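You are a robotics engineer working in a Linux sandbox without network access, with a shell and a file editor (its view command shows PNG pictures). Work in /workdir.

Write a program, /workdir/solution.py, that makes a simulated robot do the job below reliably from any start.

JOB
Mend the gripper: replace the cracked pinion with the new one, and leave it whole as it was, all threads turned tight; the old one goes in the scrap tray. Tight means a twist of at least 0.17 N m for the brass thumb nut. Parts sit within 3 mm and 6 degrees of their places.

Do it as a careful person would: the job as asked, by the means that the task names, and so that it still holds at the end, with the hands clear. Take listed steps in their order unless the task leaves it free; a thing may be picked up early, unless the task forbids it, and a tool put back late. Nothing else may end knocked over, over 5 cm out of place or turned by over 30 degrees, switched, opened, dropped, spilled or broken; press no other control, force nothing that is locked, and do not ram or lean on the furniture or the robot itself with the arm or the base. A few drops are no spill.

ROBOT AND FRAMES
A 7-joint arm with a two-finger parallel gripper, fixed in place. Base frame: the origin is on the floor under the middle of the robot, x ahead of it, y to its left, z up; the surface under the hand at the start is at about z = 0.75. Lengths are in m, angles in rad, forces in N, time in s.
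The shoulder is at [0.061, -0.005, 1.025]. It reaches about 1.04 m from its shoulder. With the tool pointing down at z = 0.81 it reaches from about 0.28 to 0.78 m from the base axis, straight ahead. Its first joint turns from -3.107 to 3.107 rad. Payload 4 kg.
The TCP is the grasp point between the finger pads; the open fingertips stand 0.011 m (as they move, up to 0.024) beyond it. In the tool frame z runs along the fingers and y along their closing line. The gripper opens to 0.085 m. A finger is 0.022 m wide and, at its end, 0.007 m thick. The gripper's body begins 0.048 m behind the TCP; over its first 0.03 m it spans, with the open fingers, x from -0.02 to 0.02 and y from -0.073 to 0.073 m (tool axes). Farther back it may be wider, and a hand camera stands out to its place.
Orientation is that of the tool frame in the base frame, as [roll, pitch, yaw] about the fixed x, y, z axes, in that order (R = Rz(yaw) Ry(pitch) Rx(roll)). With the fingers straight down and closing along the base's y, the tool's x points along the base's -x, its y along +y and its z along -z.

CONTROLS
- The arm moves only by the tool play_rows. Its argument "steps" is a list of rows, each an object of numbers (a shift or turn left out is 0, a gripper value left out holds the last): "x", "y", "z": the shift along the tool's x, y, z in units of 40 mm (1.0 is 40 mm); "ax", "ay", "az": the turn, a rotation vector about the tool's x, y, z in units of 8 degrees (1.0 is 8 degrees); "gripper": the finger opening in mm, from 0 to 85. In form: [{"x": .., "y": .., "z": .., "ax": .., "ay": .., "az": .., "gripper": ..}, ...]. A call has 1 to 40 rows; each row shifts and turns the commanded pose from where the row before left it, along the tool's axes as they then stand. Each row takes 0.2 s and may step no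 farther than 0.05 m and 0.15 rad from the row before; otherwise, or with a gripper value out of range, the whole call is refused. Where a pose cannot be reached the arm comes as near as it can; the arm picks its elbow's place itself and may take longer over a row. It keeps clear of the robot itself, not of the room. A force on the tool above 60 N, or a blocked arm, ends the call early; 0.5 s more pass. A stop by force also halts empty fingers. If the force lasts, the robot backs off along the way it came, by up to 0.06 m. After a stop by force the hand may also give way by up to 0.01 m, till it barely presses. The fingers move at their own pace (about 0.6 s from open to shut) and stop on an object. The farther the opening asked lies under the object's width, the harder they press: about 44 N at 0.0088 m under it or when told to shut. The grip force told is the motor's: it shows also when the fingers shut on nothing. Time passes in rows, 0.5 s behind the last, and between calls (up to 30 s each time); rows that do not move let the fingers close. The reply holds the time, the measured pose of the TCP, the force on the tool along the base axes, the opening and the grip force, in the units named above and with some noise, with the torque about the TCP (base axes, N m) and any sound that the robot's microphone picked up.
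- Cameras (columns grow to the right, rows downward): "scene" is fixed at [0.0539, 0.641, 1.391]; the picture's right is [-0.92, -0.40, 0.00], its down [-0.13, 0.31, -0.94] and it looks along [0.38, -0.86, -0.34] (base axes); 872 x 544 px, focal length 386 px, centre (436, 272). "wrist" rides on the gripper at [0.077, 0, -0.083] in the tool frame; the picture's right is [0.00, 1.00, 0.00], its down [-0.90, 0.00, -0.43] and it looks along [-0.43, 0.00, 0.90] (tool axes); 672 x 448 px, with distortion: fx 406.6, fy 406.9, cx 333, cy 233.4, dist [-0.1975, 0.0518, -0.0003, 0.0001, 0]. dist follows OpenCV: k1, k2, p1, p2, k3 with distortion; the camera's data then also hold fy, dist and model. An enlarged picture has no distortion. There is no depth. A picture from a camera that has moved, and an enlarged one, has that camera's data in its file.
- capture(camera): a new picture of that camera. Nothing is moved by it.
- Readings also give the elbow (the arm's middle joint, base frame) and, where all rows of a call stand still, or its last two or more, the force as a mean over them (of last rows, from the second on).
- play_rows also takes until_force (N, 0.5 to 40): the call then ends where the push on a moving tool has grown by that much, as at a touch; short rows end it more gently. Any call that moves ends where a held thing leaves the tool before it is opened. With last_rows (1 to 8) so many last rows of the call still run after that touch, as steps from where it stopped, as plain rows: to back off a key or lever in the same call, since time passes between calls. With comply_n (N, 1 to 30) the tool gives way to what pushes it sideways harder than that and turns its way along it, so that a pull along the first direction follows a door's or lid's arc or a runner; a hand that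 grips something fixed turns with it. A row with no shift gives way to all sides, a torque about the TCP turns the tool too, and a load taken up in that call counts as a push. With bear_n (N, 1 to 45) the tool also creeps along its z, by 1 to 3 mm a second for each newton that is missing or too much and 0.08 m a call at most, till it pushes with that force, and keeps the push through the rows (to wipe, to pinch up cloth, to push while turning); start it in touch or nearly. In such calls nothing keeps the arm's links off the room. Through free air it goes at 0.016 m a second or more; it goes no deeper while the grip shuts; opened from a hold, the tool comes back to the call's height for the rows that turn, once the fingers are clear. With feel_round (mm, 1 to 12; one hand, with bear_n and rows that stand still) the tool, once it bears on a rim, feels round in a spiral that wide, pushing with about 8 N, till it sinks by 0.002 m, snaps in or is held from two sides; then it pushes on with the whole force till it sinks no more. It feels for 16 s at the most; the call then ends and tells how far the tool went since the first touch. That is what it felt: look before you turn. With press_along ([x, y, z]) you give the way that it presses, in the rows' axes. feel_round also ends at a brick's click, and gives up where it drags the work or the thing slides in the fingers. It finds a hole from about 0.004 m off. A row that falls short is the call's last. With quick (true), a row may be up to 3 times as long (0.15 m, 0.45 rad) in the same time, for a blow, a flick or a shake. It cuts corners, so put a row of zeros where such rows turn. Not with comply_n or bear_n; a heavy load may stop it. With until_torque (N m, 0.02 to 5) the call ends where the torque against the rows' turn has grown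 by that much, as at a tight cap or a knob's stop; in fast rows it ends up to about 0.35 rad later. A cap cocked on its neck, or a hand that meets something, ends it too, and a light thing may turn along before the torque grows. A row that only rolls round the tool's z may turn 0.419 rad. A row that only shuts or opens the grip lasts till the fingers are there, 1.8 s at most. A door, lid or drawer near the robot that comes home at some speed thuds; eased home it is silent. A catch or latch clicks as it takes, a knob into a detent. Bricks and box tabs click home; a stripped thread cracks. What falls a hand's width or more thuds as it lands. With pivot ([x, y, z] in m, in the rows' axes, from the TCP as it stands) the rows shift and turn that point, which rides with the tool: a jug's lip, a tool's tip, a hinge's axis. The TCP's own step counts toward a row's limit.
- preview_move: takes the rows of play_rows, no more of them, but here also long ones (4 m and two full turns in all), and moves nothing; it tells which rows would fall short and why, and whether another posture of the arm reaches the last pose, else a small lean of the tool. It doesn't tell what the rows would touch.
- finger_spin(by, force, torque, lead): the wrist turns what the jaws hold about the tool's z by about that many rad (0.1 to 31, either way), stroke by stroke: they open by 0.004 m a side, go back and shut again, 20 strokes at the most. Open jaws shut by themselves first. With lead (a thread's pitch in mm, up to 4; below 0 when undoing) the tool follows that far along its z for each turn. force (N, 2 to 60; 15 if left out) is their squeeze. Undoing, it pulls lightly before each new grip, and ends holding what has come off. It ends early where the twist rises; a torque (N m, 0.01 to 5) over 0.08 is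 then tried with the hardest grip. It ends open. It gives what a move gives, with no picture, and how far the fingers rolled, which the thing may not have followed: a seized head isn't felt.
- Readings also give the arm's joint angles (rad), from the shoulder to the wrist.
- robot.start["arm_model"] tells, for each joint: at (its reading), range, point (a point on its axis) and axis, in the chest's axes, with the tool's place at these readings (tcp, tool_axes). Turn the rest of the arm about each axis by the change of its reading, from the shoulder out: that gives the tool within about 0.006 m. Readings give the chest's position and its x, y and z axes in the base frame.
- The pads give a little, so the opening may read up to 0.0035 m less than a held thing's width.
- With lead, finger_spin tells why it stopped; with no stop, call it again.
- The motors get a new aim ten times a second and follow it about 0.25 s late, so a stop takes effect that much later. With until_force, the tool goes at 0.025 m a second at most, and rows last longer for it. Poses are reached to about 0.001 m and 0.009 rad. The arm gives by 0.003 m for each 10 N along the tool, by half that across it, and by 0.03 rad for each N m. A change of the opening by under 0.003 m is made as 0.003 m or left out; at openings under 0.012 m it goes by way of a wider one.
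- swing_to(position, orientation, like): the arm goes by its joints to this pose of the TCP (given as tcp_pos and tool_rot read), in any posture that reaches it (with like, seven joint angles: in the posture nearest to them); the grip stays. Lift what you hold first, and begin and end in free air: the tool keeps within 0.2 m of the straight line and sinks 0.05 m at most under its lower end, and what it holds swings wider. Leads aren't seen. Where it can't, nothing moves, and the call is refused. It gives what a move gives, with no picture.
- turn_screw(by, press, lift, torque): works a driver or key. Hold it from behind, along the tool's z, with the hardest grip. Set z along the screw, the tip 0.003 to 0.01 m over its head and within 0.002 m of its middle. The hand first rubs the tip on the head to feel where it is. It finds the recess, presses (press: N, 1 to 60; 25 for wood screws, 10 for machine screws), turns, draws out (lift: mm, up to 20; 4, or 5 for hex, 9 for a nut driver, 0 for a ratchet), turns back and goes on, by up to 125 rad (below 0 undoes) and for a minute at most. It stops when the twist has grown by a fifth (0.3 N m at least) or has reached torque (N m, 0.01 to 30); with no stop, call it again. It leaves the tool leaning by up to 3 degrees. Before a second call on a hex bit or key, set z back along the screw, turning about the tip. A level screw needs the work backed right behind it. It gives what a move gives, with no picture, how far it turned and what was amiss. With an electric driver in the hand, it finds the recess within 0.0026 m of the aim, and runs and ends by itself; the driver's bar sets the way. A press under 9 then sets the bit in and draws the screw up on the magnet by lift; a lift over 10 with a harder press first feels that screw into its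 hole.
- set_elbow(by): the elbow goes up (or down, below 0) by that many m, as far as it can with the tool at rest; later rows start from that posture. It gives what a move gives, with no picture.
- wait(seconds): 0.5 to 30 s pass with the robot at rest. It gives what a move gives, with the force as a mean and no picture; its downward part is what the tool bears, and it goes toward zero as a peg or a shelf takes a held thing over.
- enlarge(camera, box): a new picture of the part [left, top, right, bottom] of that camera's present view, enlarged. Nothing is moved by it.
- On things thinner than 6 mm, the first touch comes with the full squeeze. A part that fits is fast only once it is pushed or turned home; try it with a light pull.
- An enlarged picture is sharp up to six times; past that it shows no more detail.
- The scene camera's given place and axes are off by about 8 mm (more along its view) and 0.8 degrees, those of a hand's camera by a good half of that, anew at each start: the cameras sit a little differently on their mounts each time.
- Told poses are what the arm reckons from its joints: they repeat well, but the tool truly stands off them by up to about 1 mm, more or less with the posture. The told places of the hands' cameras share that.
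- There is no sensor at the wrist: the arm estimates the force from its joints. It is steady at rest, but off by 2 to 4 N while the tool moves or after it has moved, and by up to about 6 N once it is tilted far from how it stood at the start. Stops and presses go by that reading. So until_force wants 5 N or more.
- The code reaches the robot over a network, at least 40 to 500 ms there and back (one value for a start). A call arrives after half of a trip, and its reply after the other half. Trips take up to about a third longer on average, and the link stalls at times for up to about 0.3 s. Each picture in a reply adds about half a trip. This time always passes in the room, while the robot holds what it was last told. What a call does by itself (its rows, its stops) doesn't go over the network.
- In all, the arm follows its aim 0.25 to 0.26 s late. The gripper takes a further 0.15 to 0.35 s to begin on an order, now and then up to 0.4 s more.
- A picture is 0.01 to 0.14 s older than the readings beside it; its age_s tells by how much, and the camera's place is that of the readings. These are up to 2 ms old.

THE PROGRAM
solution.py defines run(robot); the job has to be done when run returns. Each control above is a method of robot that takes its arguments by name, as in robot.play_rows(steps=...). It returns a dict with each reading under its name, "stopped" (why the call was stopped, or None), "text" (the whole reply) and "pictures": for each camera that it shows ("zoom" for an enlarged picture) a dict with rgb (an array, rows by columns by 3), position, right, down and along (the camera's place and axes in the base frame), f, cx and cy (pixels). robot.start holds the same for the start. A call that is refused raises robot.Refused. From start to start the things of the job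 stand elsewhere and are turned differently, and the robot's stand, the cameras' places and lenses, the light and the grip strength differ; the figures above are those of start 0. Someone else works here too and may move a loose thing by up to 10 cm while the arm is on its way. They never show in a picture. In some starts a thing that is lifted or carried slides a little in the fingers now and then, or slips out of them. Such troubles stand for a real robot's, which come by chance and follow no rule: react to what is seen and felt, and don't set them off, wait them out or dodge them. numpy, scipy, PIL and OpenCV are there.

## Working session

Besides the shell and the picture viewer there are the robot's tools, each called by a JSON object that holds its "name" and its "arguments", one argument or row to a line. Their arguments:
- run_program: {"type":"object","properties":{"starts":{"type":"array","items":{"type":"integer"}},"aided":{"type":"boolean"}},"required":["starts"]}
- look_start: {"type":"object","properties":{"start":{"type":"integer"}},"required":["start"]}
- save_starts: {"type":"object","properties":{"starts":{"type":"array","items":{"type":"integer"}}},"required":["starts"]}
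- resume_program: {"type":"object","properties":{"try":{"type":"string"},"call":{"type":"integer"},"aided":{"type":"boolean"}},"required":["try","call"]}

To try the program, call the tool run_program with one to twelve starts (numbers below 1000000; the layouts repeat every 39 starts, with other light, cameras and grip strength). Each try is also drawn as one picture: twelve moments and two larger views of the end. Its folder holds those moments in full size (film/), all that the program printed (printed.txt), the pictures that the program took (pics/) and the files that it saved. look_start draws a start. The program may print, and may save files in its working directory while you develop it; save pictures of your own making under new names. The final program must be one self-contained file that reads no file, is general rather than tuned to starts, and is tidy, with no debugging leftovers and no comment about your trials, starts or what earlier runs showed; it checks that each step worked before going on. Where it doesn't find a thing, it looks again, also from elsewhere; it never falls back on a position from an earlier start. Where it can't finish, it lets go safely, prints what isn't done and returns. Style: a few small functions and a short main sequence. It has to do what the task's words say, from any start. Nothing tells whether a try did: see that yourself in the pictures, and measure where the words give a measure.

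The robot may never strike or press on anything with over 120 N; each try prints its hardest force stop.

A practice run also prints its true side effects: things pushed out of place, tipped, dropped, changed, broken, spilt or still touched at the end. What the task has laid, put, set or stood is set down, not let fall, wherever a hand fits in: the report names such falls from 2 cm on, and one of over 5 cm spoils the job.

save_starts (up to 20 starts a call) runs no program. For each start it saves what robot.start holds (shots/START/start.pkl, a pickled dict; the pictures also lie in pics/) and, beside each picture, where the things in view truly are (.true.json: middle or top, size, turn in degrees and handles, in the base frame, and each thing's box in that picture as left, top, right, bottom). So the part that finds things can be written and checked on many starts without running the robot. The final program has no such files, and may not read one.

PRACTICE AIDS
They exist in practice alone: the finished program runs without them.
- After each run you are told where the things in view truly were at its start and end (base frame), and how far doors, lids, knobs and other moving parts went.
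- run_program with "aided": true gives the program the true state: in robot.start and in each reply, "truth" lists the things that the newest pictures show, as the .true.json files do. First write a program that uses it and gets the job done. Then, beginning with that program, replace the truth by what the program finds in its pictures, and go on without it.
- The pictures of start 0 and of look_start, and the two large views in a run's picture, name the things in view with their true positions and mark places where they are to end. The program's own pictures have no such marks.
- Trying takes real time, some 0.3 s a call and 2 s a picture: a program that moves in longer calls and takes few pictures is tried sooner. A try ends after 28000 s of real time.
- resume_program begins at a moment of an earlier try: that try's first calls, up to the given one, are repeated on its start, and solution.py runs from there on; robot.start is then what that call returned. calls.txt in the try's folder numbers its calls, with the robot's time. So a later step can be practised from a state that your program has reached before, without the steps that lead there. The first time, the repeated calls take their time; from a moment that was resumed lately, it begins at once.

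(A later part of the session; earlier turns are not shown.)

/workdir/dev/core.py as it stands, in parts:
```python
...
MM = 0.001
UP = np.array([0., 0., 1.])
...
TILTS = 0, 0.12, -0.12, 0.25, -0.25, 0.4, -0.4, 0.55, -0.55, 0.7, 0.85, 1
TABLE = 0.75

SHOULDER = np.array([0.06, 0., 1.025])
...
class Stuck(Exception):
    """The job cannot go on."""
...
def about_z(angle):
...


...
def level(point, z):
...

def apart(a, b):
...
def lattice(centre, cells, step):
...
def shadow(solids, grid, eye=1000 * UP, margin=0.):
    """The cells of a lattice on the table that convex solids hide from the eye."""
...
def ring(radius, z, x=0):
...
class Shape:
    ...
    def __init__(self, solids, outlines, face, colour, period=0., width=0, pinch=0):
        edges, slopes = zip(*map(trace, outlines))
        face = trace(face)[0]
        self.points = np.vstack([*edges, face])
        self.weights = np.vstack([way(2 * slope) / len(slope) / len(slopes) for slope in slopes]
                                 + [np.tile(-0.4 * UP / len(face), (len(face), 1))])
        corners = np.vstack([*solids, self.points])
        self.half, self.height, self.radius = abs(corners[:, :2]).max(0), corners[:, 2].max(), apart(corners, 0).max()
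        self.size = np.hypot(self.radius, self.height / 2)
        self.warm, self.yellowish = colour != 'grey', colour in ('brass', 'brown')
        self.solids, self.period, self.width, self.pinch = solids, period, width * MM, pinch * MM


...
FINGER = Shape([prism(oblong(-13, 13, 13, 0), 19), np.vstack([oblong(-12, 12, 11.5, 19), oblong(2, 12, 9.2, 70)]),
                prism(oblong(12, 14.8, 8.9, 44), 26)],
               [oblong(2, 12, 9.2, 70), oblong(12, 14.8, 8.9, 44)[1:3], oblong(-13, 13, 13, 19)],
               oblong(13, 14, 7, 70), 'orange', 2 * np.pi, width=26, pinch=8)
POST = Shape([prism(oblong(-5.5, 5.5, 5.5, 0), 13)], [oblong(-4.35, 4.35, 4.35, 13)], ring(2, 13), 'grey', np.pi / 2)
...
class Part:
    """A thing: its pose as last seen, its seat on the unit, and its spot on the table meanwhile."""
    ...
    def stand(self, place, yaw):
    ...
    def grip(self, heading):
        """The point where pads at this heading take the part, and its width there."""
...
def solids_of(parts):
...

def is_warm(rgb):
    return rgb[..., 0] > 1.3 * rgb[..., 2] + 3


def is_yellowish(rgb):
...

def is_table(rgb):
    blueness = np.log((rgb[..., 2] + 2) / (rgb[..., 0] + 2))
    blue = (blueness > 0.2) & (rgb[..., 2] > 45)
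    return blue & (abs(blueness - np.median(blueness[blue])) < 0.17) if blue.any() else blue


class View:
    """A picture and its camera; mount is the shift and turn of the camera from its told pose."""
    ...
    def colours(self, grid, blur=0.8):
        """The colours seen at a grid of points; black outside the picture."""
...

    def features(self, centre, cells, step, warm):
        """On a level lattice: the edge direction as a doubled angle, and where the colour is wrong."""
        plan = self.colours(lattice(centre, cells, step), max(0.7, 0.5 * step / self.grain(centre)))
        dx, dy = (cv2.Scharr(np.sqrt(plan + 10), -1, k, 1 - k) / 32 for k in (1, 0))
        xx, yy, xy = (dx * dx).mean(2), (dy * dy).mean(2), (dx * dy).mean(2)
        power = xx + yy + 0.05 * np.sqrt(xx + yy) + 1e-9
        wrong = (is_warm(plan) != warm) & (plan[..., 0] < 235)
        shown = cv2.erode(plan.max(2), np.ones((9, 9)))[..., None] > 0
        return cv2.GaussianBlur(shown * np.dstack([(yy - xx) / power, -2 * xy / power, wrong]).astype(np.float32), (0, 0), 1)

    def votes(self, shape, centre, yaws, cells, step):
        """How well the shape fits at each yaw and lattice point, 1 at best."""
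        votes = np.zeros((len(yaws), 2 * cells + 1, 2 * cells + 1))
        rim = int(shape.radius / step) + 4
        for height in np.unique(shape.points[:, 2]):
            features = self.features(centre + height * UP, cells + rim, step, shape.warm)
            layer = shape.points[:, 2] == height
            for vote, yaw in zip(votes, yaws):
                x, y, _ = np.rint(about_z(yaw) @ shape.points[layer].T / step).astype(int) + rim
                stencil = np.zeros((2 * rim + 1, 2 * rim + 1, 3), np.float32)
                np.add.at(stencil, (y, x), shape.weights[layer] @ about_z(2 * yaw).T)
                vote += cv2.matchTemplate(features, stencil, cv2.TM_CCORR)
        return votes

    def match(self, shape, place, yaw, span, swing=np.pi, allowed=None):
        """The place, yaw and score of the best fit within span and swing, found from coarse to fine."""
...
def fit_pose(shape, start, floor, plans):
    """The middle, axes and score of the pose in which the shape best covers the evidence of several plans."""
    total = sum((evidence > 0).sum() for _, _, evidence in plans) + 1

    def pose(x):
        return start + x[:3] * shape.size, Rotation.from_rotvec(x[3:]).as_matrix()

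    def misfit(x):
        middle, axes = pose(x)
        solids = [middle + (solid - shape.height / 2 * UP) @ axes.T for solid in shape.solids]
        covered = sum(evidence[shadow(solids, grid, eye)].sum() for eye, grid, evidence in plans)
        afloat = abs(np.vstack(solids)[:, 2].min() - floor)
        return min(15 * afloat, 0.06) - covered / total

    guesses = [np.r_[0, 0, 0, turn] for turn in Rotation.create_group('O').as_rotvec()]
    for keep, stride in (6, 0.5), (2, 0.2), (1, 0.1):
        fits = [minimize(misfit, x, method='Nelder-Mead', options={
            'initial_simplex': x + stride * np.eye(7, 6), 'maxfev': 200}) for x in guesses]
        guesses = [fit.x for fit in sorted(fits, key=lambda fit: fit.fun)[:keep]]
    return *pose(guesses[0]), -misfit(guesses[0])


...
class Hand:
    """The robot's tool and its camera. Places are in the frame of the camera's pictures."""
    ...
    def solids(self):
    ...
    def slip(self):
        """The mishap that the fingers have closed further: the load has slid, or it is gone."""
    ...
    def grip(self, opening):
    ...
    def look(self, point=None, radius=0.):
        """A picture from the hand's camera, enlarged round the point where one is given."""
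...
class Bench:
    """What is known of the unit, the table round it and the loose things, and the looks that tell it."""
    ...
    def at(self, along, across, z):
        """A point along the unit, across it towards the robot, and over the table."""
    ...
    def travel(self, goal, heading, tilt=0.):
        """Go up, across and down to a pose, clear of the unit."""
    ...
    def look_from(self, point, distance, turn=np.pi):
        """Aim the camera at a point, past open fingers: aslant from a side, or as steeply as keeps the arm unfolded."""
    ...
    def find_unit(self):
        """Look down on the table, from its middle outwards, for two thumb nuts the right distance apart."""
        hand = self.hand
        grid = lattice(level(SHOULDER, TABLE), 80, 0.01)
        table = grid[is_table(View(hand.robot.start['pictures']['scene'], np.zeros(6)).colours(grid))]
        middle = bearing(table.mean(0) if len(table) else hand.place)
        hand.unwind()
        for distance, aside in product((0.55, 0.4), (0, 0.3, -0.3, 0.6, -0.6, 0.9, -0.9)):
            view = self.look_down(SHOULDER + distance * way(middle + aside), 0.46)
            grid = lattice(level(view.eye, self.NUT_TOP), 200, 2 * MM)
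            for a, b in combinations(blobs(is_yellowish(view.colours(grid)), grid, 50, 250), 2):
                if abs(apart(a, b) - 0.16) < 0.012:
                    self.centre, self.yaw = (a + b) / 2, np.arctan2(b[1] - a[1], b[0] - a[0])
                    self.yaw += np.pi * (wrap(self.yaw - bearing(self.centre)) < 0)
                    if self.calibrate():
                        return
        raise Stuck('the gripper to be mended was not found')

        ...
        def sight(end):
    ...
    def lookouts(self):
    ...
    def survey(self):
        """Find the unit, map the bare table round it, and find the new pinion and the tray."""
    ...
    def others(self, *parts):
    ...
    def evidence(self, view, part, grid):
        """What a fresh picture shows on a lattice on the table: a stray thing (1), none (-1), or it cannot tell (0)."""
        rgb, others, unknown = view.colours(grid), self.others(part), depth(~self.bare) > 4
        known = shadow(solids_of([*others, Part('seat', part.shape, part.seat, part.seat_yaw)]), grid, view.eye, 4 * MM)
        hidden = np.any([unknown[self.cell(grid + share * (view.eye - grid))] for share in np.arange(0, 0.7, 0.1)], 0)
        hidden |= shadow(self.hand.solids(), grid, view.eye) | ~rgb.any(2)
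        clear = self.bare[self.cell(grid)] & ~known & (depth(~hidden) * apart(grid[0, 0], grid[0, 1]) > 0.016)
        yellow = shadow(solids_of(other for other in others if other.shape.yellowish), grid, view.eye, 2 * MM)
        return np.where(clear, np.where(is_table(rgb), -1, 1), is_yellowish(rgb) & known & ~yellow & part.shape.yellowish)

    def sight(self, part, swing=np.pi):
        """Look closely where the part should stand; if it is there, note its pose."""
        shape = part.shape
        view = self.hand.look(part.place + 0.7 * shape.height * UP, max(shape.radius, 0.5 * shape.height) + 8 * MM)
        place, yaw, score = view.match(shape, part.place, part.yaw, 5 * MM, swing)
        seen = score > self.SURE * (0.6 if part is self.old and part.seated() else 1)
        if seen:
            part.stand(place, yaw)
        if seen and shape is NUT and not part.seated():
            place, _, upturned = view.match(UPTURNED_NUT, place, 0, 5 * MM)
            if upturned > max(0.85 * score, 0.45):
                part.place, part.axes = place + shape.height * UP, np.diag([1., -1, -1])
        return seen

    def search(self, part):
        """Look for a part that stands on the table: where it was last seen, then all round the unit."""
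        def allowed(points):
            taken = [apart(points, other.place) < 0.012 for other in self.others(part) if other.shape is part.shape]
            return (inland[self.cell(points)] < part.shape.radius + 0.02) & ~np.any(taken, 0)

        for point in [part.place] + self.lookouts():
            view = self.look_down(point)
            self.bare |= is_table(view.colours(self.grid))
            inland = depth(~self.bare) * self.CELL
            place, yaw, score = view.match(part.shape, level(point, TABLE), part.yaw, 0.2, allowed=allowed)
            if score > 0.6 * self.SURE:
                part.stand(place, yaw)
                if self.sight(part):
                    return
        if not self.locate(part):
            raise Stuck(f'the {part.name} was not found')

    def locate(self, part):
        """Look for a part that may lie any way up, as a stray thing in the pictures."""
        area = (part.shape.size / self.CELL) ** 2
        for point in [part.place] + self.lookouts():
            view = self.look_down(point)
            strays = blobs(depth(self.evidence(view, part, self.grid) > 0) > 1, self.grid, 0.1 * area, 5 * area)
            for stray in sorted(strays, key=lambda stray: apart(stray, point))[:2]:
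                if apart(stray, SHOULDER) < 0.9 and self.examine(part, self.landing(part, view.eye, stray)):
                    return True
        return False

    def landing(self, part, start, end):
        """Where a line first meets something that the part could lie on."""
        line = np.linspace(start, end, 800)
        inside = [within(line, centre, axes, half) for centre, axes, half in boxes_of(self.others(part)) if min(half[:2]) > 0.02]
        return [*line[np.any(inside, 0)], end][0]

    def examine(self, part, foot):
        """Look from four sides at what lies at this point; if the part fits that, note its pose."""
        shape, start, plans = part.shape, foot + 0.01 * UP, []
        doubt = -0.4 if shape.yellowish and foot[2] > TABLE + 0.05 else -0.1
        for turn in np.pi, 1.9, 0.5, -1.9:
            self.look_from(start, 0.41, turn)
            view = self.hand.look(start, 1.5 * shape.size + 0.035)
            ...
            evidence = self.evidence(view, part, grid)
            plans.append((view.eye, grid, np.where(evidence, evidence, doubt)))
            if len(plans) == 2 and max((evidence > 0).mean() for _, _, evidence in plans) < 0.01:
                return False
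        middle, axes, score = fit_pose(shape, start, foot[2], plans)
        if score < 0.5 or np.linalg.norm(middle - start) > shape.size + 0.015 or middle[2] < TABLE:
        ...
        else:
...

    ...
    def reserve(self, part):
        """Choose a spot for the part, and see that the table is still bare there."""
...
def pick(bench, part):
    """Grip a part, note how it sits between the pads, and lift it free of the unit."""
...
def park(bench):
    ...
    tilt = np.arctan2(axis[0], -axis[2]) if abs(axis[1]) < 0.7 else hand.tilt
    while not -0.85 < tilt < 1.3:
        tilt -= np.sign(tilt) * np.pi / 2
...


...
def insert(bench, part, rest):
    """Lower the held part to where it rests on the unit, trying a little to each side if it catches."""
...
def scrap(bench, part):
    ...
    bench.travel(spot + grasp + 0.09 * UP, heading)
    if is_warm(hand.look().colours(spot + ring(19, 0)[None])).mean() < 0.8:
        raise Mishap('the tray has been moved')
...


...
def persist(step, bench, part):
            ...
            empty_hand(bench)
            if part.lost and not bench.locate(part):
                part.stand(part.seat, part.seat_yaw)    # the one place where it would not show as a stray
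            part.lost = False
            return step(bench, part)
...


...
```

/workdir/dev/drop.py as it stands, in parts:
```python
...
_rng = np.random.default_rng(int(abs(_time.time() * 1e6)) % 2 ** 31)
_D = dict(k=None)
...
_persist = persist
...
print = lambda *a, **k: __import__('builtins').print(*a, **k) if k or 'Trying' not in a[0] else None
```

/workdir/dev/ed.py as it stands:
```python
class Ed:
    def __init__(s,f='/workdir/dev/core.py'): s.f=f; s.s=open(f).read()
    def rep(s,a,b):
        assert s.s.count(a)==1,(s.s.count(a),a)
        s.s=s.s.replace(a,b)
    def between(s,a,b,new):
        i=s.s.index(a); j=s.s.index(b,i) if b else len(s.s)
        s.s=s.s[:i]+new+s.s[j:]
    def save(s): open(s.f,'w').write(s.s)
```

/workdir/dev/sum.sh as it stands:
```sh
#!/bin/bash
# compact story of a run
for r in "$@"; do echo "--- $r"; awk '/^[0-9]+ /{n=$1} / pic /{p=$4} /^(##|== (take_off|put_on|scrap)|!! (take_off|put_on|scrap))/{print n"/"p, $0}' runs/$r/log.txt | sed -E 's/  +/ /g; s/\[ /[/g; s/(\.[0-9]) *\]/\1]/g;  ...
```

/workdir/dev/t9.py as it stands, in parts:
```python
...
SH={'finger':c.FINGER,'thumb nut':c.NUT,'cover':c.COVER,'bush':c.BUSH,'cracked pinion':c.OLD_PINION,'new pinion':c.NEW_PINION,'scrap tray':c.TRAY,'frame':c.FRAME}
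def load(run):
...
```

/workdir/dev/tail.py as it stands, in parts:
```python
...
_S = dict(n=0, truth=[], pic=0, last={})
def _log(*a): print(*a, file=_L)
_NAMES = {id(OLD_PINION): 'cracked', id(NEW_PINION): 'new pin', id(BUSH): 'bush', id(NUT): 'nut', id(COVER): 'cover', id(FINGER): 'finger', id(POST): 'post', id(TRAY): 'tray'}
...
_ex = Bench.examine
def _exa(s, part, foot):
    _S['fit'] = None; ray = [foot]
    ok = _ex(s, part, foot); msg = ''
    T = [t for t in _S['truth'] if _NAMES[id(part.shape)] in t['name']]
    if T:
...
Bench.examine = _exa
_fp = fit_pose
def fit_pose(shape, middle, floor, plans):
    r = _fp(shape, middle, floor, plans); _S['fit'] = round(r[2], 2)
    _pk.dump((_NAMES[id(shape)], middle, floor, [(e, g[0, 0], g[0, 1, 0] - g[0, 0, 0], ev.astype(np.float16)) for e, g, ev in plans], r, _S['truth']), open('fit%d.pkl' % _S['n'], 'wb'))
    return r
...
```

```bash
cd /workdir; cat > /tmp/h.py <<'EOF'
import glob,cv2,numpy as np,re,collections
H=np.zeros((200,200,3)); N=np.zeros((200,200))
for d in sorted(glob.glob('runs/0[23]*_start*')):
    fs=sorted(f for f in glob.glob(d+'/pics/*wrist*.png'))
    for f in fs[:10:2]:
        im=cv2.GaussianBlur(cv2.imread(f)[...,::-1].astype(np.float32),(0,0),0.8)
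        w=cv2.erode((im[...,0]>1.3*im[...,2]+3).astype(np.uint8),np.ones((5,5)))>0
        p=im[w]; p=p[p[:,0]>50]
        i=(p[:,1]/p[:,0]*180).astype(int).clip(0,199); j=(p[:,2]/p[:,0]*180).astype(int).clip(0,199)
        np.add.at(N,(i,j),1); np.add.at(H,(i,j),p)
im=H/np.maximum(N,1)[...,None]; im=im/np.maximum(im.max(2,keepdims=True),1)*255*np.clip(np.log1p(N)/6,0,1)[...,None]
im=cv2.resize(im[...,::-1].astype(np.uint8),None,fx=3,fy=3,interpolation=0)
for k in range(1,11):
    cv2.line(im,(0,54*k),(600,54*k),(70,70,70)); cv2.line(im,(54*k,0),(54*k,600),(70,70,70)); cv2.putText(im,str(k/10),(0,54*k),0,.4,(255,255,255)); cv2.putText(im,str(k/10),(54*k,10),0,.4,(255,255,255))
cv2.imwrite('/tmp/a.png',im)
S=collections.defaultdict(list)
for f in glob.glob('runs/025_*/log.txt')+glob.glob('runs/033_*/log.txt')+glob.glob('runs/026_*/log.txt'):
    for m in re.finditer(r'match ([a-z ]+) score (\S+) \[.*? (\S+) *\] .*span (\d+)',open(f).read()):
        S[m[1],m[4],float(m[3])>760].append(float(m[2]))
for k,v in sorted(S.items()): print(k,len(v),np.sort(v)[:9],np.median(v))
EOF
python3 /tmp/h.py
```

```text
('bush', '5', False) 51 [0.74 0.75 0.77 0.78 0.78 0.78 0.89 0.89 0.89] 0.91
('bush', '5', True) 51 [0.71 0.72 0.72 0.74 0.74 0.74 0.88 0.88 0.88] 0.91
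('cover', '5', False) 54 [0.56 0.57 0.58 0.58 0.6  0.61 0.61 0.61 0.62] 0.66
('cover', '5', True) 51 [0.56 0.56 0.56 0.57 0.57 0.58 0.6  0.61 0.62] 0.64
('cracked', '5', False) 26 [0.39 0.39 0.4  0.4  0.4  0.41 0.41 0.42 0.42] 0.44
('cracked', '5', True) 26 [0.24 0.25 0.27 0.3  0.31 0.31 0.31 0.32 0.33] 0.34
('finger', '5', False) 111 [-0.04  0.01  0.65  0.68  0.69  0.7   0.71  0.72  0.72] 0.77
('finger', '5', True) 100 [0.59 0.63 0.66 0.66 0.66 0.68 0.68 0.69 0.69] 0.74
('new pin', '200', False) 38 [0.15 0.15 0.15 0.15 0.16 0.16 0.16 0.16 0.16] 0.43
('new pin', '5', False) 75 [0.05 0.08 0.09 0.09 0.09 0.09 0.1  0.11 0.11] 0.54
('new pin', '5', True) 25 [0.41 0.41 0.43 0.43 0.43 0.43 0.44 0.44 0.44] 0.45
('nut', '15', True) 79 [-0.25  0.49  0.57  0.67  0.7   0.72  0.72  0.73  0.74] 0.87
('nut', '200', False) 2 [0.8 0.8] 0.8
('nut', '5', False) 109 [-0.37 -0.37  0.08  0.38  0.56  0.82  0.82  0.82  0.83] 0.91
('nut', '5', True) 102 [0.69 0.71 0.74 0.75 0.75 0.77 0.78 0.78 0.79] 0.89
('nut', '8', True) 170 [0.7  0.7  0.7  0.72 0.72 0.72 0.73 0.73 0.73] 0.88
('other', '5', False) 106 [0.22 0.23 0.23 0.23 0.23 0.23 0.23 0.24 0.24] 0.28
('post', '5', True) 52 [0.61 0.62 0.67 0.86 0.86 0.87 0.87 0.87 0.87] 0.89
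('tray', '200', False) 102 [0.04 0.07 0.07 0.08 0.08 0.09 0.09 0.09 0.09] 0.8
('tray', '5', False) 83 [0.05 0.06 0.11 0.12 0.15 0.34 0.41 0.41 0.41] 0.78
```

View /tmp/a.png

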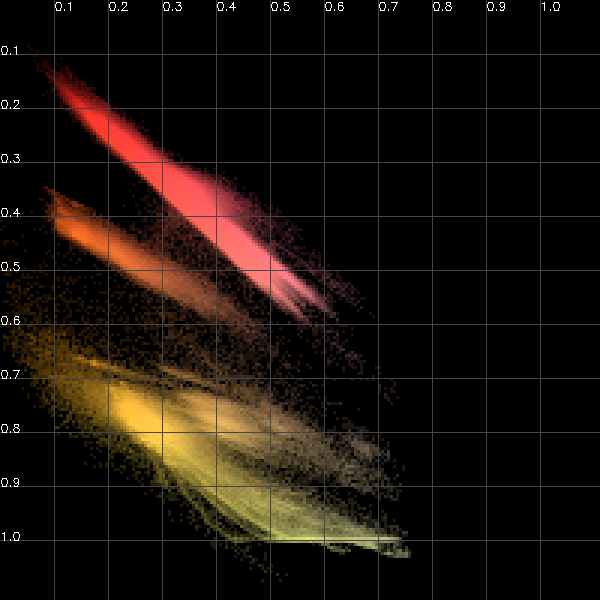

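```bash
cd /workdir; cat > /tmp/e.py <<'EOF'
import sys; sys.path.insert(0,'/workdir/dev')
from ed import Ed
e=Ed()
e.rep("""TABLE = 0.75
""","""GREY, RED, ORANGE, YELLOW = range(4)
TABLE = 0.75
""")
e.rep("""        self.warm, self.yellowish = colour != 'grey', colour in ('brass', 'brown')
        self.solids, self.period, self.width, self.pinch = solids, period, width * MM, pinch * MM
""","""        self.solids, self.colour, self.period, self.width, self.pinch = solids, colour, period, width * MM, pinch * MM
""")
for a,b in ("'grey'","GREY"),("'brown'","YELLOW"),("'brass'","YELLOW"),("'orange'","ORANGE"),("'red'","RED"): e.s=e.s.replace(a,b)
e.between("def is_warm(","def is_table(",'''def hue(rgb):
    """RED, ORANGE or YELLOW for warm colours, GREY for all others."""
    red, green, blue = np.moveaxis(rgb, -1, 0)
    return (red > 1.3 * blue + 3) * (RED + np.digitize((green - blue) / np.maximum(red - blue, 1), (0.19, 0.45)))


''')
e.rep("def features(self, centre, cells, step, warm):","def features(self, centre, cells, step, colour):")
e.rep("(is_warm(plan) != warm)","(hue(plan) != colour)")
e.rep("step, shape.warm)","step, shape.colour)")
e.rep("""        known = shadow(solids_of([*others, Part('seat', part.shape, part.seat, part.seat_yaw)]), grid, view.eye, 4 * MM)
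""","""        solids, colour = solids_of([*others, Part('seat', part.shape, part.seat, part.seat_yaw)]), part.shape.colour
        known = shadow([solid for solid in solids if max(solid[:, 2]) > TABLE + 5 * MM], grid, view.eye, 4 * MM)
""")
e.between("        yellow = shadow(","\n    def sight(self, part",'''        alike = shadow(solids_of(other for other in others if other.shape.colour == colour), grid, view.eye, 2 * MM)
        return np.where(clear, np.where(is_table(rgb) | (hue(rgb) == RED), -1, 1),
                        (hue(rgb) == colour) & known & ~alike & (colour != GREY))
''')
e.rep("""            if score > 0.6 * self.SURE:
                part.stand(place, yaw)
""","""            if score > 0.6 * self.SURE:
                part.stand(*view.match(part.shape, place, yaw, 2 * part.shape.radius, allowed=allowed)[:2])
""")
e.rep("-0.4 if shape.yellowish and","-0.4 if shape.colour == YELLOW and")
e.rep("""is_yellowish(view.colours(grid)), grid, 50""","""hue(view.colours(grid)) == YELLOW, grid, 50""")
e.rep("""    if is_warm(hand.look().colours(spot + ring(19, 0)[None])).mean() < 0.8:""","""    if np.mean(hue(hand.look().colours(spot + ring(19, 0)[None])) == GREY) > 0.2:""")
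e.rep("while not -0.85 < tilt < 1.3:","while not -0.97 < tilt < 1.42:")
e.rep("""                if apart(stray, SHOULDER) < 0.9 and self.examine(part, self.landing(part, view.eye, stray)):
                    return True
        return False
""","""                if apart(stray, SHOULDER) < 0.9 and self.examine(part, self.landing(part, view.eye, stray)):
                    return
            if point is points[0] and self.on_unit(part):
                return
        raise Stuck(f'the {part.name} was not found')

    def on_unit(self, part):
        \"\"\"Whether the part has fallen back on its seat, or near it.\"\"\"
        part.stand(part.seat, part.seat_yaw)
        self.look_from(part.seat, 0.33)
        return self.sight(part) or self.examine(part, self.landing(part, part.seat + 0.03 * UP, level(part.seat, TABLE)))
""")
e.rep("""        area = (part.shape.size / self.CELL) ** 2
        for point in [part.place] + self.lookouts():""","""        area, points = (part.shape.size / self.CELL) ** 2, [part.place] + self.lookouts()
        for point in points:""")
e.rep("""        if not self.locate(part):
            raise Stuck(f'the {part.name} was not found')
""","""        self.locate(part)
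""")
e.rep("""            if part.lost and not bench.locate(part):
                part.stand(part.seat, part.seat_yaw)    # the one place where it would not show as a stray
""","""            if part.lost:
                bench.locate(part)
""")
e.rep("""            plans.append((view.eye, grid, np.where(evidence, evidence, doubt)))
            if len(plans) == 2 and max((evidence > 0).mean() for _, _, evidence in plans) < 0.01:
                return False
""","""            plans.append((view.eye, grid, np.where(evidence, evidence, doubt), 0))
            if shape is FINGER:     # its last solid is the orange pad
                plans.append((view.eye, grid, 2 * (evidence > 0) * (hue(view.colours(grid)) == ORANGE), -1))
""")
e.rep("""    total = sum((evidence > 0).sum() for _, _, evidence in plans) + 1""","""    total = sum(evidence.clip(0).sum() for _, _, evidence, _ in plans) + 1""")
e.rep("""evidence[shadow(solids, grid, eye)].sum() for eye, grid, evidence in plans""","""evidence[shadow(solids[first:], grid, eye)].sum() for eye, grid, evidence, first in plans""")
e.save()
e=Ed('/workdir/dev/tail.py')
e.between("    _pk.dump((_NAMES[id(shape)], middle","    return r\n_run","")
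e.rep("""    _S['fit'] = None; ray = [foot]
    ok = _ex(s, part, foot); msg = ''
""","""    _S['fit'] = None; ray = [foot]; _S['views'] = []
    state = dict(centre=s.centre, yaw=s.yaw, bare=s.bare, parts=[(p.name, p.place, p.axes, p.seat, p.seat_yaw) for p in s.parts], part=s.parts.index(part), foot=foot, mount=s.hand.mount)
    ok = _ex(s, part, foot); msg = ''
    _pk.dump(dict(state, views=_S['views'], truth=_S['truth']), open('ex%d.pkl' % _S['n'], 'wb'))
""")
e.rep("_fp = fit_pose\n","""_lk = Hand.look
def _look(s, *a):
    v = _lk(s, *a); _S['views'] = _S.get('views', [])[-3:] + [(dict(v.picture), s.solids())]; return v
Hand.look = _look
_fp = fit_pose
""")
e.save()
EOF
python3 /tmp/e.py; grep -n "warm\|yellowish" dev/core.py; cat > dev/drop3.py <<'EOF'

def _run(robot):
    bench = Bench(Hand(robot)); bench.survey(); hand = bench.hand
    try:
        for n in range(4):
            part = bench.fingers[n % 2]; _D['limit'] = _S['n'] + 400
            bench.reserve(part); pick(bench, part)
            bench.travel(level(part.seat + about_z(bench.yaw) @ (_rng.uniform(-0.012, 0.012), _rng.uniform(0.002, 0.022), 0), TABLE + _rng.uniform(0.13, 0.188)), hand.heading)
            _log('## DROP'); hand.grip(hand.width + 0.004); hand.grip(hand.width + 0.004); hand.slip()
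            _persist(take_off, bench, part)
    except Stuck as e:
        print('STUCK', e); _D['limit'] = 1e9; _D['k'] = None
        for turn in np.pi, 1.9:
            bench.look_from(bench.at(0, 0, 0.07), 0.35, turn); bench.hand.look(bench.at(0, 0, 0.07), 0.13)
EOF
cat dev/core.py dev/tail.py dev/drop.py dev/drop3.py > solution.py; df -h . | tail -1
```

```text
239:    """RED, ORANGE or YELLOW for warm colours, GREY for all others."""
/dev/vda        252G  6.0G   76G   8% /
```

{"name": "run_program", "arguments": {
  "starts": [1,2,4,5,8,11],
  "aided": true
}}

```text
start 1: the program ran to its end; ended at 775 s after 442 calls; force stops 0; side effects: none; picture: runs/035_start1/film.png
truly, at the start (base frame, m): jaw rack middle [0.528, -0.314, 0.823], turned -135.0 degrees; new pinion middle [0.577, -0.148, 0.761], turned -68.0 degrees; gripper cover middle [0.541, -0.315, 0.834], turned -135.0 degrees; gripper finger middle [0.515, -0.341, 0.861], turned -135.0 degrees; brass thumb nut middle [0.597, -0.258, 0.832], turned -135.0 degrees; gripper finger middle [0.567, -0.289, 0.861], turned 45.0 degrees; brass thumb nut middle [0.484, -0.371, 0.832], turned -135.0 degrees; scrap tray top [0.313, -0.55, 0.754], turned 124.0 degrees; scrap tray middle [0.313, -0.55, 0.763], turned 124.0 degrees
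truly, at the end (base frame, m): jaw rack middle [0.528, -0.314, 0.823], turned -135.0 degrees; jaw rack middle [0.553, -0.315, 0.823], turned 45.0 degrees; new pinion middle [0.579, -0.149, 0.761], turned -68.0 degrees; gripper cover middle [0.541, -0.315, 0.834], turned -135.0 degrees; gripper finger middle [0.396, -0.4, 0.785], turned -138.0 degrees; brass thumb nut middle [0.597, -0.258, 0.832], turned -135.0 degrees; gripper finger middle [0.445, -0.239, 0.785], turned 149.0 degrees; brass thumb nut middle [0.484, -0.371, 0.832], turned -135.0 degrees; scrap tray top [0.313, -0.55, 0.754], turned 124.0 degrees; scrap tray middle [0.313, -0.55, 0.763], turned 124.0 degrees; leaflet middle [0.692, -0.442, 0.883], turned -135.0 degrees

start 2: the program ran to its end; ended at 256 s after 157 calls; force stops 0; side effects: none; picture: runs/035_start2/film.png
truly, at the start (base frame, m): jaw rack middle [0.528, -0.314, 0.823], turned -135.0 degrees; new pinion middle [0.352, -0.444, 0.761], turned -84.0 degrees; gripper cover middle [0.541, -0.315, 0.834], turned -135.0 degrees; gripper finger middle [0.515, -0.341, 0.861], turned -135.0 degrees; brass thumb nut middle [0.597, -0.258, 0.832], turned -135.0 degrees; gripper finger middle [0.567, -0.289, 0.861], turned 45.0 degrees; brass thumb nut middle [0.484, -0.371, 0.832], turned -135.0 degrees; scrap tray top [0.333, -0.583, 0.754], turned -158.0 degrees; scrap tray middle [0.333, -0.583, 0.763], turned -158.0 degrees
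truly, at the end (base frame, m): jaw rack middle [0.529, -0.314, 0.823], turned -135.0 degrees; jaw rack middle [0.553, -0.315, 0.823], turned 45.0 degrees; new pinion middle [0.352, -0.444, 0.761], turned -84.0 degrees; gripper cover middle [0.541, -0.315, 0.834], turned -135.0 degrees; gripper finger middle [0.466, -0.348, 0.833], turned 10.0 degrees; brass thumb nut middle [0.597, -0.258, 0.832], turned -135.0 degrees; gripper finger middle [0.567, -0.289, 0.861], turned 45.0 degrees; brass thumb nut middle [0.484, -0.371, 0.832], turned -135.0 degrees; scrap tray top [0.333, -0.583, 0.754], turned -158.0 degrees; leaflet middle [0.789, -0.505, 0.883], turned -137.0 degrees; scrap tray middle [0.333, -0.583, 0.763], turned -158.0 degrees
STUCK the hand cannot get at the finger

start 4: the program ran to its end; ended at 419 s after 222 calls; force stops 0; side effects: none; picture: runs/035_start4/film.png
truly, at the start (base frame, m): new pinion middle [0.461, -0.416, 0.761], turned 14.0 degrees; gripper cover middle [0.576, -0.35, 0.834], turned -135.0 degrees; gripper finger middle [0.55, -0.376, 0.861], turned -135.0 degrees; brass thumb nut middle [0.633, -0.294, 0.832], turned -135.0 degrees; gripper finger middle [0.602, -0.324, 0.861], turned 45.0 degrees; brass thumb nut middle [0.52, -0.407, 0.832], turned -135.0 degrees; scrap tray top [0.337, -0.464, 0.754], turned 47.0 degrees
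truly, at the end (base frame, m): jaw rack middle [0.564, -0.35, 0.823], turned -135.0 degrees; new pinion middle [0.461, -0.416, 0.761], turned 14.0 degrees; gripper cover middle [0.576, -0.35, 0.834], turned -135.0 degrees; gripper finger middle [0.546, -0.354, 0.859], turned -152.0 degrees; brass thumb nut middle [0.633, -0.294, 0.832], turned -135.0 degrees; gripper finger middle [0.602, -0.324, 0.861], turned 45.0 degrees; brass thumb nut middle [0.52, -0.407, 0.832], turned -135.0 degrees; scrap tray top [0.337, -0.464, 0.754], turned 47.0 degrees; leaflet middle [0.77, -0.543, 0.883], turned -123.0 degrees; scrap tray middle [0.337, -0.464, 0.763], turned 47.0 degrees
STUCK it went wrong too often with the finger

start 5: the program ran to its end; ended at 805 s after 435 calls; force stops 0; side effects: none; picture: runs/035_start5/film.png
truly, at the start (base frame, m): new pinion middle [0.413, -0.201, 0.761], turned -122.0 degrees; gripper cover middle [0.612, -0.244, 0.834], turned -135.0 degrees; gripper finger middle [0.585, -0.27, 0.861], turned -135.0 degrees; brass thumb nut middle [0.668, -0.187, 0.832], turned -135.0 degrees; gripper finger middle [0.638, -0.218, 0.861], turned 45.0 degrees; brass thumb nut middle [0.555, -0.301, 0.832], turned -135.0 degrees; scrap tray top [0.465, -0.325, 0.754], turned 14.0 degrees
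truly, at the end (base frame, m): jaw rack middle [0.6, -0.244, 0.823], turned -135.0 degrees; jaw rack middle [0.624, -0.244, 0.823], turned 45.0 degrees; new pinion middle [0.413, -0.201, 0.761], turned -122.0 degrees; gripper cover middle [0.612, -0.244, 0.834], turned -135.0 degrees; gripper finger middle [0.521, -0.155, 0.785], turned 46.0 degrees; brass thumb nut middle [0.668, -0.187, 0.832], turned -135.0 degrees; gripper finger middle [0.704, -0.094, 0.785], turned 133.0 degrees; brass thumb nut middle [0.555, -0.301, 0.832], turned -135.0 degrees; scrap tray top [0.465, -0.327, 0.754], turned 15.0 degrees; scrap tray middle [0.465, -0.326, 0.763], turned 15.0 degrees; leaflet middle [0.658, -0.488, 0.883], turned -133.0 degrees

start 8: the program ran to its end; ended at 592 s after 336 calls; force stops 0; side effects: none; picture: runs/035_start8/film.png
truly, at the start (base frame, m): jaw rack middle [0.458, -0.385, 0.823], turned -135.0 degrees; new pinion middle [0.293, -0.431, 0.761], turned -56.0 degrees; gripper cover middle [0.47, -0.385, 0.834], turned -135.0 degrees; gripper finger middle [0.444, -0.412, 0.861], turned -135.0 degrees; brass thumb nut middle [0.527, -0.329, 0.832], turned -135.0 degrees; gripper finger middle [0.496, -0.359, 0.861], turned 45.0 degrees; brass thumb nut middle [0.414, -0.442, 0.832], turned -135.0 degrees; scrap tray top [0.21, -0.536, 0.754], turned 163.0 degrees
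truly, at the end (base frame, m): jaw rack middle [0.458, -0.385, 0.823], turned -135.0 degrees; jaw rack middle [0.483, -0.386, 0.823], turned 45.0 degrees; new pinion middle [0.293, -0.431, 0.761], turned -56.0 degrees; gripper cover middle [0.47, -0.385, 0.834], turned -135.0 degrees; brass thumb nut middle [0.527, -0.329, 0.832], turned -135.0 degrees; gripper finger middle [0.441, -0.246, 0.785], turned 137.0 degrees; brass thumb nut middle [0.414, -0.442, 0.832], turned -135.0 degrees; scrap tray top [0.21, -0.536, 0.754], turned 163.0 degrees; scrap tray middle [0.21, -0.536, 0.763], turned 163.0 degrees; leaflet middle [0.57, -0.618, 0.883], turned -151.0 degrees

start 11: the program ran to its end; ended at 523 s after 295 calls; force stops 0; side effects: none; picture: runs/035_start11/film.png
truly, at the start (base frame, m): new pinion middle [0.514, -0.519, 0.761], turned -43.0 degrees; gripper cover middle [0.647, -0.35, 0.834], turned -135.0 degrees; gripper finger middle [0.621, -0.376, 0.861], turned -135.0 degrees; brass thumb nut middle [0.704, -0.294, 0.832], turned -135.0 degrees; gripper finger middle [0.673, -0.324, 0.861], turned 45.0 degrees; brass thumb nut middle [0.59, -0.407, 0.832], turned -135.0 degrees; scrap tray top [0.44, -0.313, 0.754], turned -37.0 degrees
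truly, at the end (base frame, m): jaw rack middle [0.634, -0.351, 0.823], turned -135.0 degrees; jaw rack middle [0.659, -0.351, 0.823], turned 45.0 degrees; new pinion middle [0.514, -0.519, 0.761], turned -43.0 degrees; gripper cover middle [0.647, -0.35, 0.834], turned -135.0 degrees; gripper finger middle [0.448, -0.46, 0.785], turned -135.0 degrees; brass thumb nut middle [0.704, -0.294, 0.832], turned -135.0 degrees; gripper finger middle [0.618, -0.211, 0.785], turned 45.0 degrees; brass thumb nut middle [0.59, -0.407, 0.832], turned -135.0 degrees; scrap tray top [0.44, -0.313, 0.754], turned -37.0 degrees; scrap tray middle [0.44, -0.313, 0.763], turned -37.0 degrees; leaflet middle [0.814, -0.472, 0.883], turned -137.0 degrees
```

```bash
cd /workdir; cat > dev/s2.sh <<'EOF'
for r in "$@"; do echo; echo "$r:"; N=600 dev/sum.sh $r | grep -E "##|!! (take_off|scrap)|!! put_on" | grep -v slipped | sed -E 's/\/[0-9]+ / /; s/## examine [a-z ]*//; s/ at \[[^]]*\]//; s/ err.*//; s/!! [a-z_]+ (finger|thumb nut|bush|cover|new pinion|cracked pinion)? ?(.{14}).*/\2/; s/([0-9][0-9])\.[0-9]?/\1/g; s/## //; s/true //; s/tilt //' | uniq | tr '\n' '|'; done; echo
EOF
chmod +x dev/s2.sh; dev/s2.sh 035_start{1,2,4,5,8,11}
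```

```text
035_start1:
73 DROP|93 True 0.93 [-75 129 12 ] 95 got 94|111 does not stand|127 True 0.91 [49 127 12 ] 95 got 93|166 DROP|210 DROP|229 False -0.06 [-175 328 14 ] 87|244 False -0.06 [176 -7.3 35 ] 0|265 True 0.86 [-175 328 14 ] 87 got 90|285 does not stand|301 True 0.89 [-42 119 14 ] 87 got 106|339 DROP|361 False -0.06 [-162 42 35 ] 0|386 True 0.93 [172 184 12 ] 95 got 95|406 does not stand|422 True 0.9 [103 130 12 ] 95 got 93|
035_start2:
80 DROP|100 False 0.83 [-77 29 83 ] 107|115 False 0.48 [-77 29 83 ] 107|130 False 0.83 [-77 29 83 ] 107|148 True 0.79 [-77 29 83 ] 107 got 104|151 Stuck the hand|
035_start4:
81 DROP|104 True 0.72 [-35 22 109 ] 0 got 23|112 hand met somet|123 hand met somet|133 hand met somet|146 hand met somet|157 hand met somet|167 hand met somet|179 hand met somet|190 hand met somet|202 hand met somet|214 hand met somet|
035_start5:
72 DROP|95 False -0.06 [37 -1.3 111 ] 0|116 True 0.82 [116 180 12 ] 95 got 99|135 does not stand|152 True 0.87 [-44 157 12 ] 95 got 94|193 DROP|212 True 0.83 [28 101 14 ] 87 got 88|228 was not grippe|245 True 0.87 [29 106 14 ] 87 got 88|279 DROP|298 True 0.85 [-117 110 12 ] 95 got 95|311 was not grippe|329 True 0.9 [-109 123 12 ] 95 got 94|368 DROP|391 False -0.06 [-0.6 125 35 ] 0|412 True 0.78 [113 168 14 ] 87 got 90|
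035_start8:
88 DROP|138 DROP|161 False -0.06 [-176 -8.3 35 ] 0|186 True 0.81 [227 217 12 ] 95 got 94|223 DROP|271 DROP|294 False -0.06 [-174 -7.6 35 ] 0|318 True 0.83 [-52 288 12 ] 95 got 95|
035_start11:
64 DROP|84 True 0.83 [-129 49 14 ] 87 got 89|102 does not stand|118 True 0.84 [49 126 14 ] 87 got 88|157 DROP|179 True 0.71 [41 25 109 ] 0 got 0|219 DROP|264 DROP|
```

```bash
cd /workdir; cat > dev/t12.py <<'EOF'
import sys,glob; sys.path.insert(0,'/workdir/dev')
from t9 import *
import t9
class H:
    def __init__(s,d): s.v=list(d['views']); s.mount=d['mount']; s.all=[]
    def look(s,*a): p,s.sol=s.v.pop(0); v=c.View(p,s.mount); s.all.append(v); return v
    def solids(s): return s.sol
def go(f,draw=False):
    d=pickle.load(open(f,'rb'))
    b=c.Bench(H(d)); b.centre,b.yaw,b.bare=d['centre'],d['yaw'],d['bare']; b.grid=c.lattice(b.at(0,0,0),b.CELLS,b.CELL); b.look_from=lambda *a:None
    for n,p,a,s,sy in d['parts']:
        q=c.Part(n,SH[n],s,sy); q.place,q.axes=p,a; b.parts.append(q)
    b.frame=b.parts[-1]; part=b.parts[d['part']]; S={}
    fp=c.fit_pose
    def fit(*a): S['plans']=a[-1]; S['r']=fp(*a); return S['r']
    c.fit_pose=fit; ok=b.examine(part,d['foot']); c.fit_pose=fp
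    if 'r' not in S or S['r'][2]<0: return
    m,ax,sc=S['r']; q=c.Part('x',part.shape,m); q.place,q.axes=m-part.shape.height/2*ax[:,2],ax
    T=[t for t in d['truth'] if part.name.split()[-1] in t['name']]; t=min(T,key=lambda t:np.linalg.norm(t['centre']-m)) if T else dict(centre=m*0)
    print(f[5:],ok,'%.2f'%sc,'at',(t['centre']-b.centre)@b.frame.axes*1000,'tilt',t.get('tilt'),'got %.0f'%np.degrees(np.arccos(ax[2,2])),'err',(m-t['centre'])*1000,'foot z %.0f'%(d['foot'][2]*1000-750))
    if not draw: return
    ims=[]
    for v,(eye,grid,ev,first) in zip(b.hand.all,[p for p in S['plans'] if p[3]==0]):
        im=np.ascontiguousarray(v.colours(grid)[...,::-1]).astype(np.uint8)
        for mask,col in (ev>0,(0,255,0)),(ev<-0.5,(255,255,0)),(c.shadow(c.solids_of([q]),grid,eye),(0,0,255)):
            cv2.drawContours(im,cv2.findContours(mask.astype(np.uint8),cv2.RETR_LIST,1)[0],-1,col,1)
        ims.append(im[::-1])
    return np.hstack(ims)
if __name__=='__main__':
    if sys.argv[1]=='all':
        for f in sorted(sum([glob.glob(f'runs/{a}/ex*.pkl') for a in sys.argv[2:]],[])): go(f)
    else: cv2.imwrite('/tmp/a.png',cv2.resize(np.vstack([go('runs/%s/ex%s.pkl'%tuple(a.split(':')),True) for a in sys.argv[1:]]),None,fx=1.3,fy=1.3))
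EOF
python3 dev/t12.py 035_start2:100 035_start2:148 035_start4:104 035_start11:179; python3 dev/t9.py 035_start2 0 "np.degrees(np.arctan2(part.axes[1,2],part.axes[0,2])-b.yaw).round()+np.array([0,180])" "[0]"
```

```text
035_start2/ex100.pkl False 0.83 at [-77.   29.7  83. ] tilt 107 got 107 err [ 0.9 -1.5 -1.3] foot z 0
035_start2/ex148.pkl True 0.79 at [-77.   29.7  83. ] tilt 107 got 104 err [ 0.2  0.  -2.6] foot z 35
035_start4/ex104.pkl True 0.72 at [-35.1  22.9 109. ] tilt 0 got 23 err [10.2  6.1  2.6] foot z 74
035_start11/ex179.pkl True 0.71 at [ 41.3  25.6 109. ] tilt 0 got 5 err [ 0.9 -2.3  1.5] foot z 74
finger [-48.8  10.3  88.7] [-0.8  0.6 -0.2]
-215.0 0 26 ['box-22[-5. 21. 22.]', 'box-5[-9. 23. 22.]']
-35.0 0 26 ['box-22[  5. -21.  22.]', 'box-5[  9. -23.  22.]']
```

View /tmp/a.png

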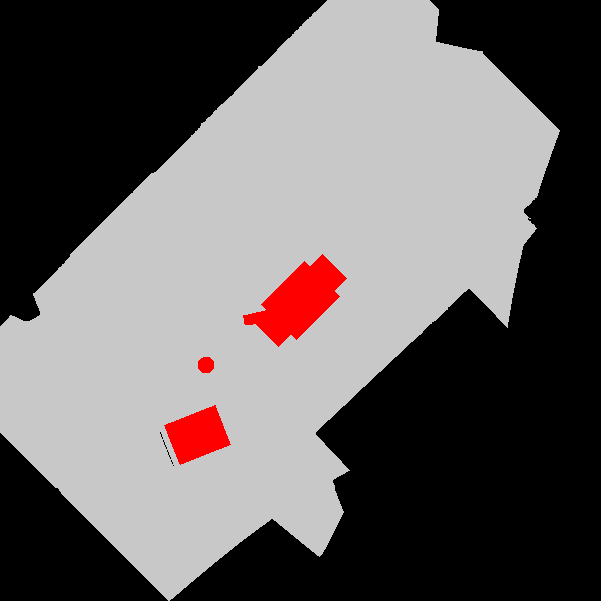

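```bash
cd /workdir; python3 dev/t12.py 035_start2:148 035_start4:104 035_start11:179 >/dev/null
```

```text
(no output)
```

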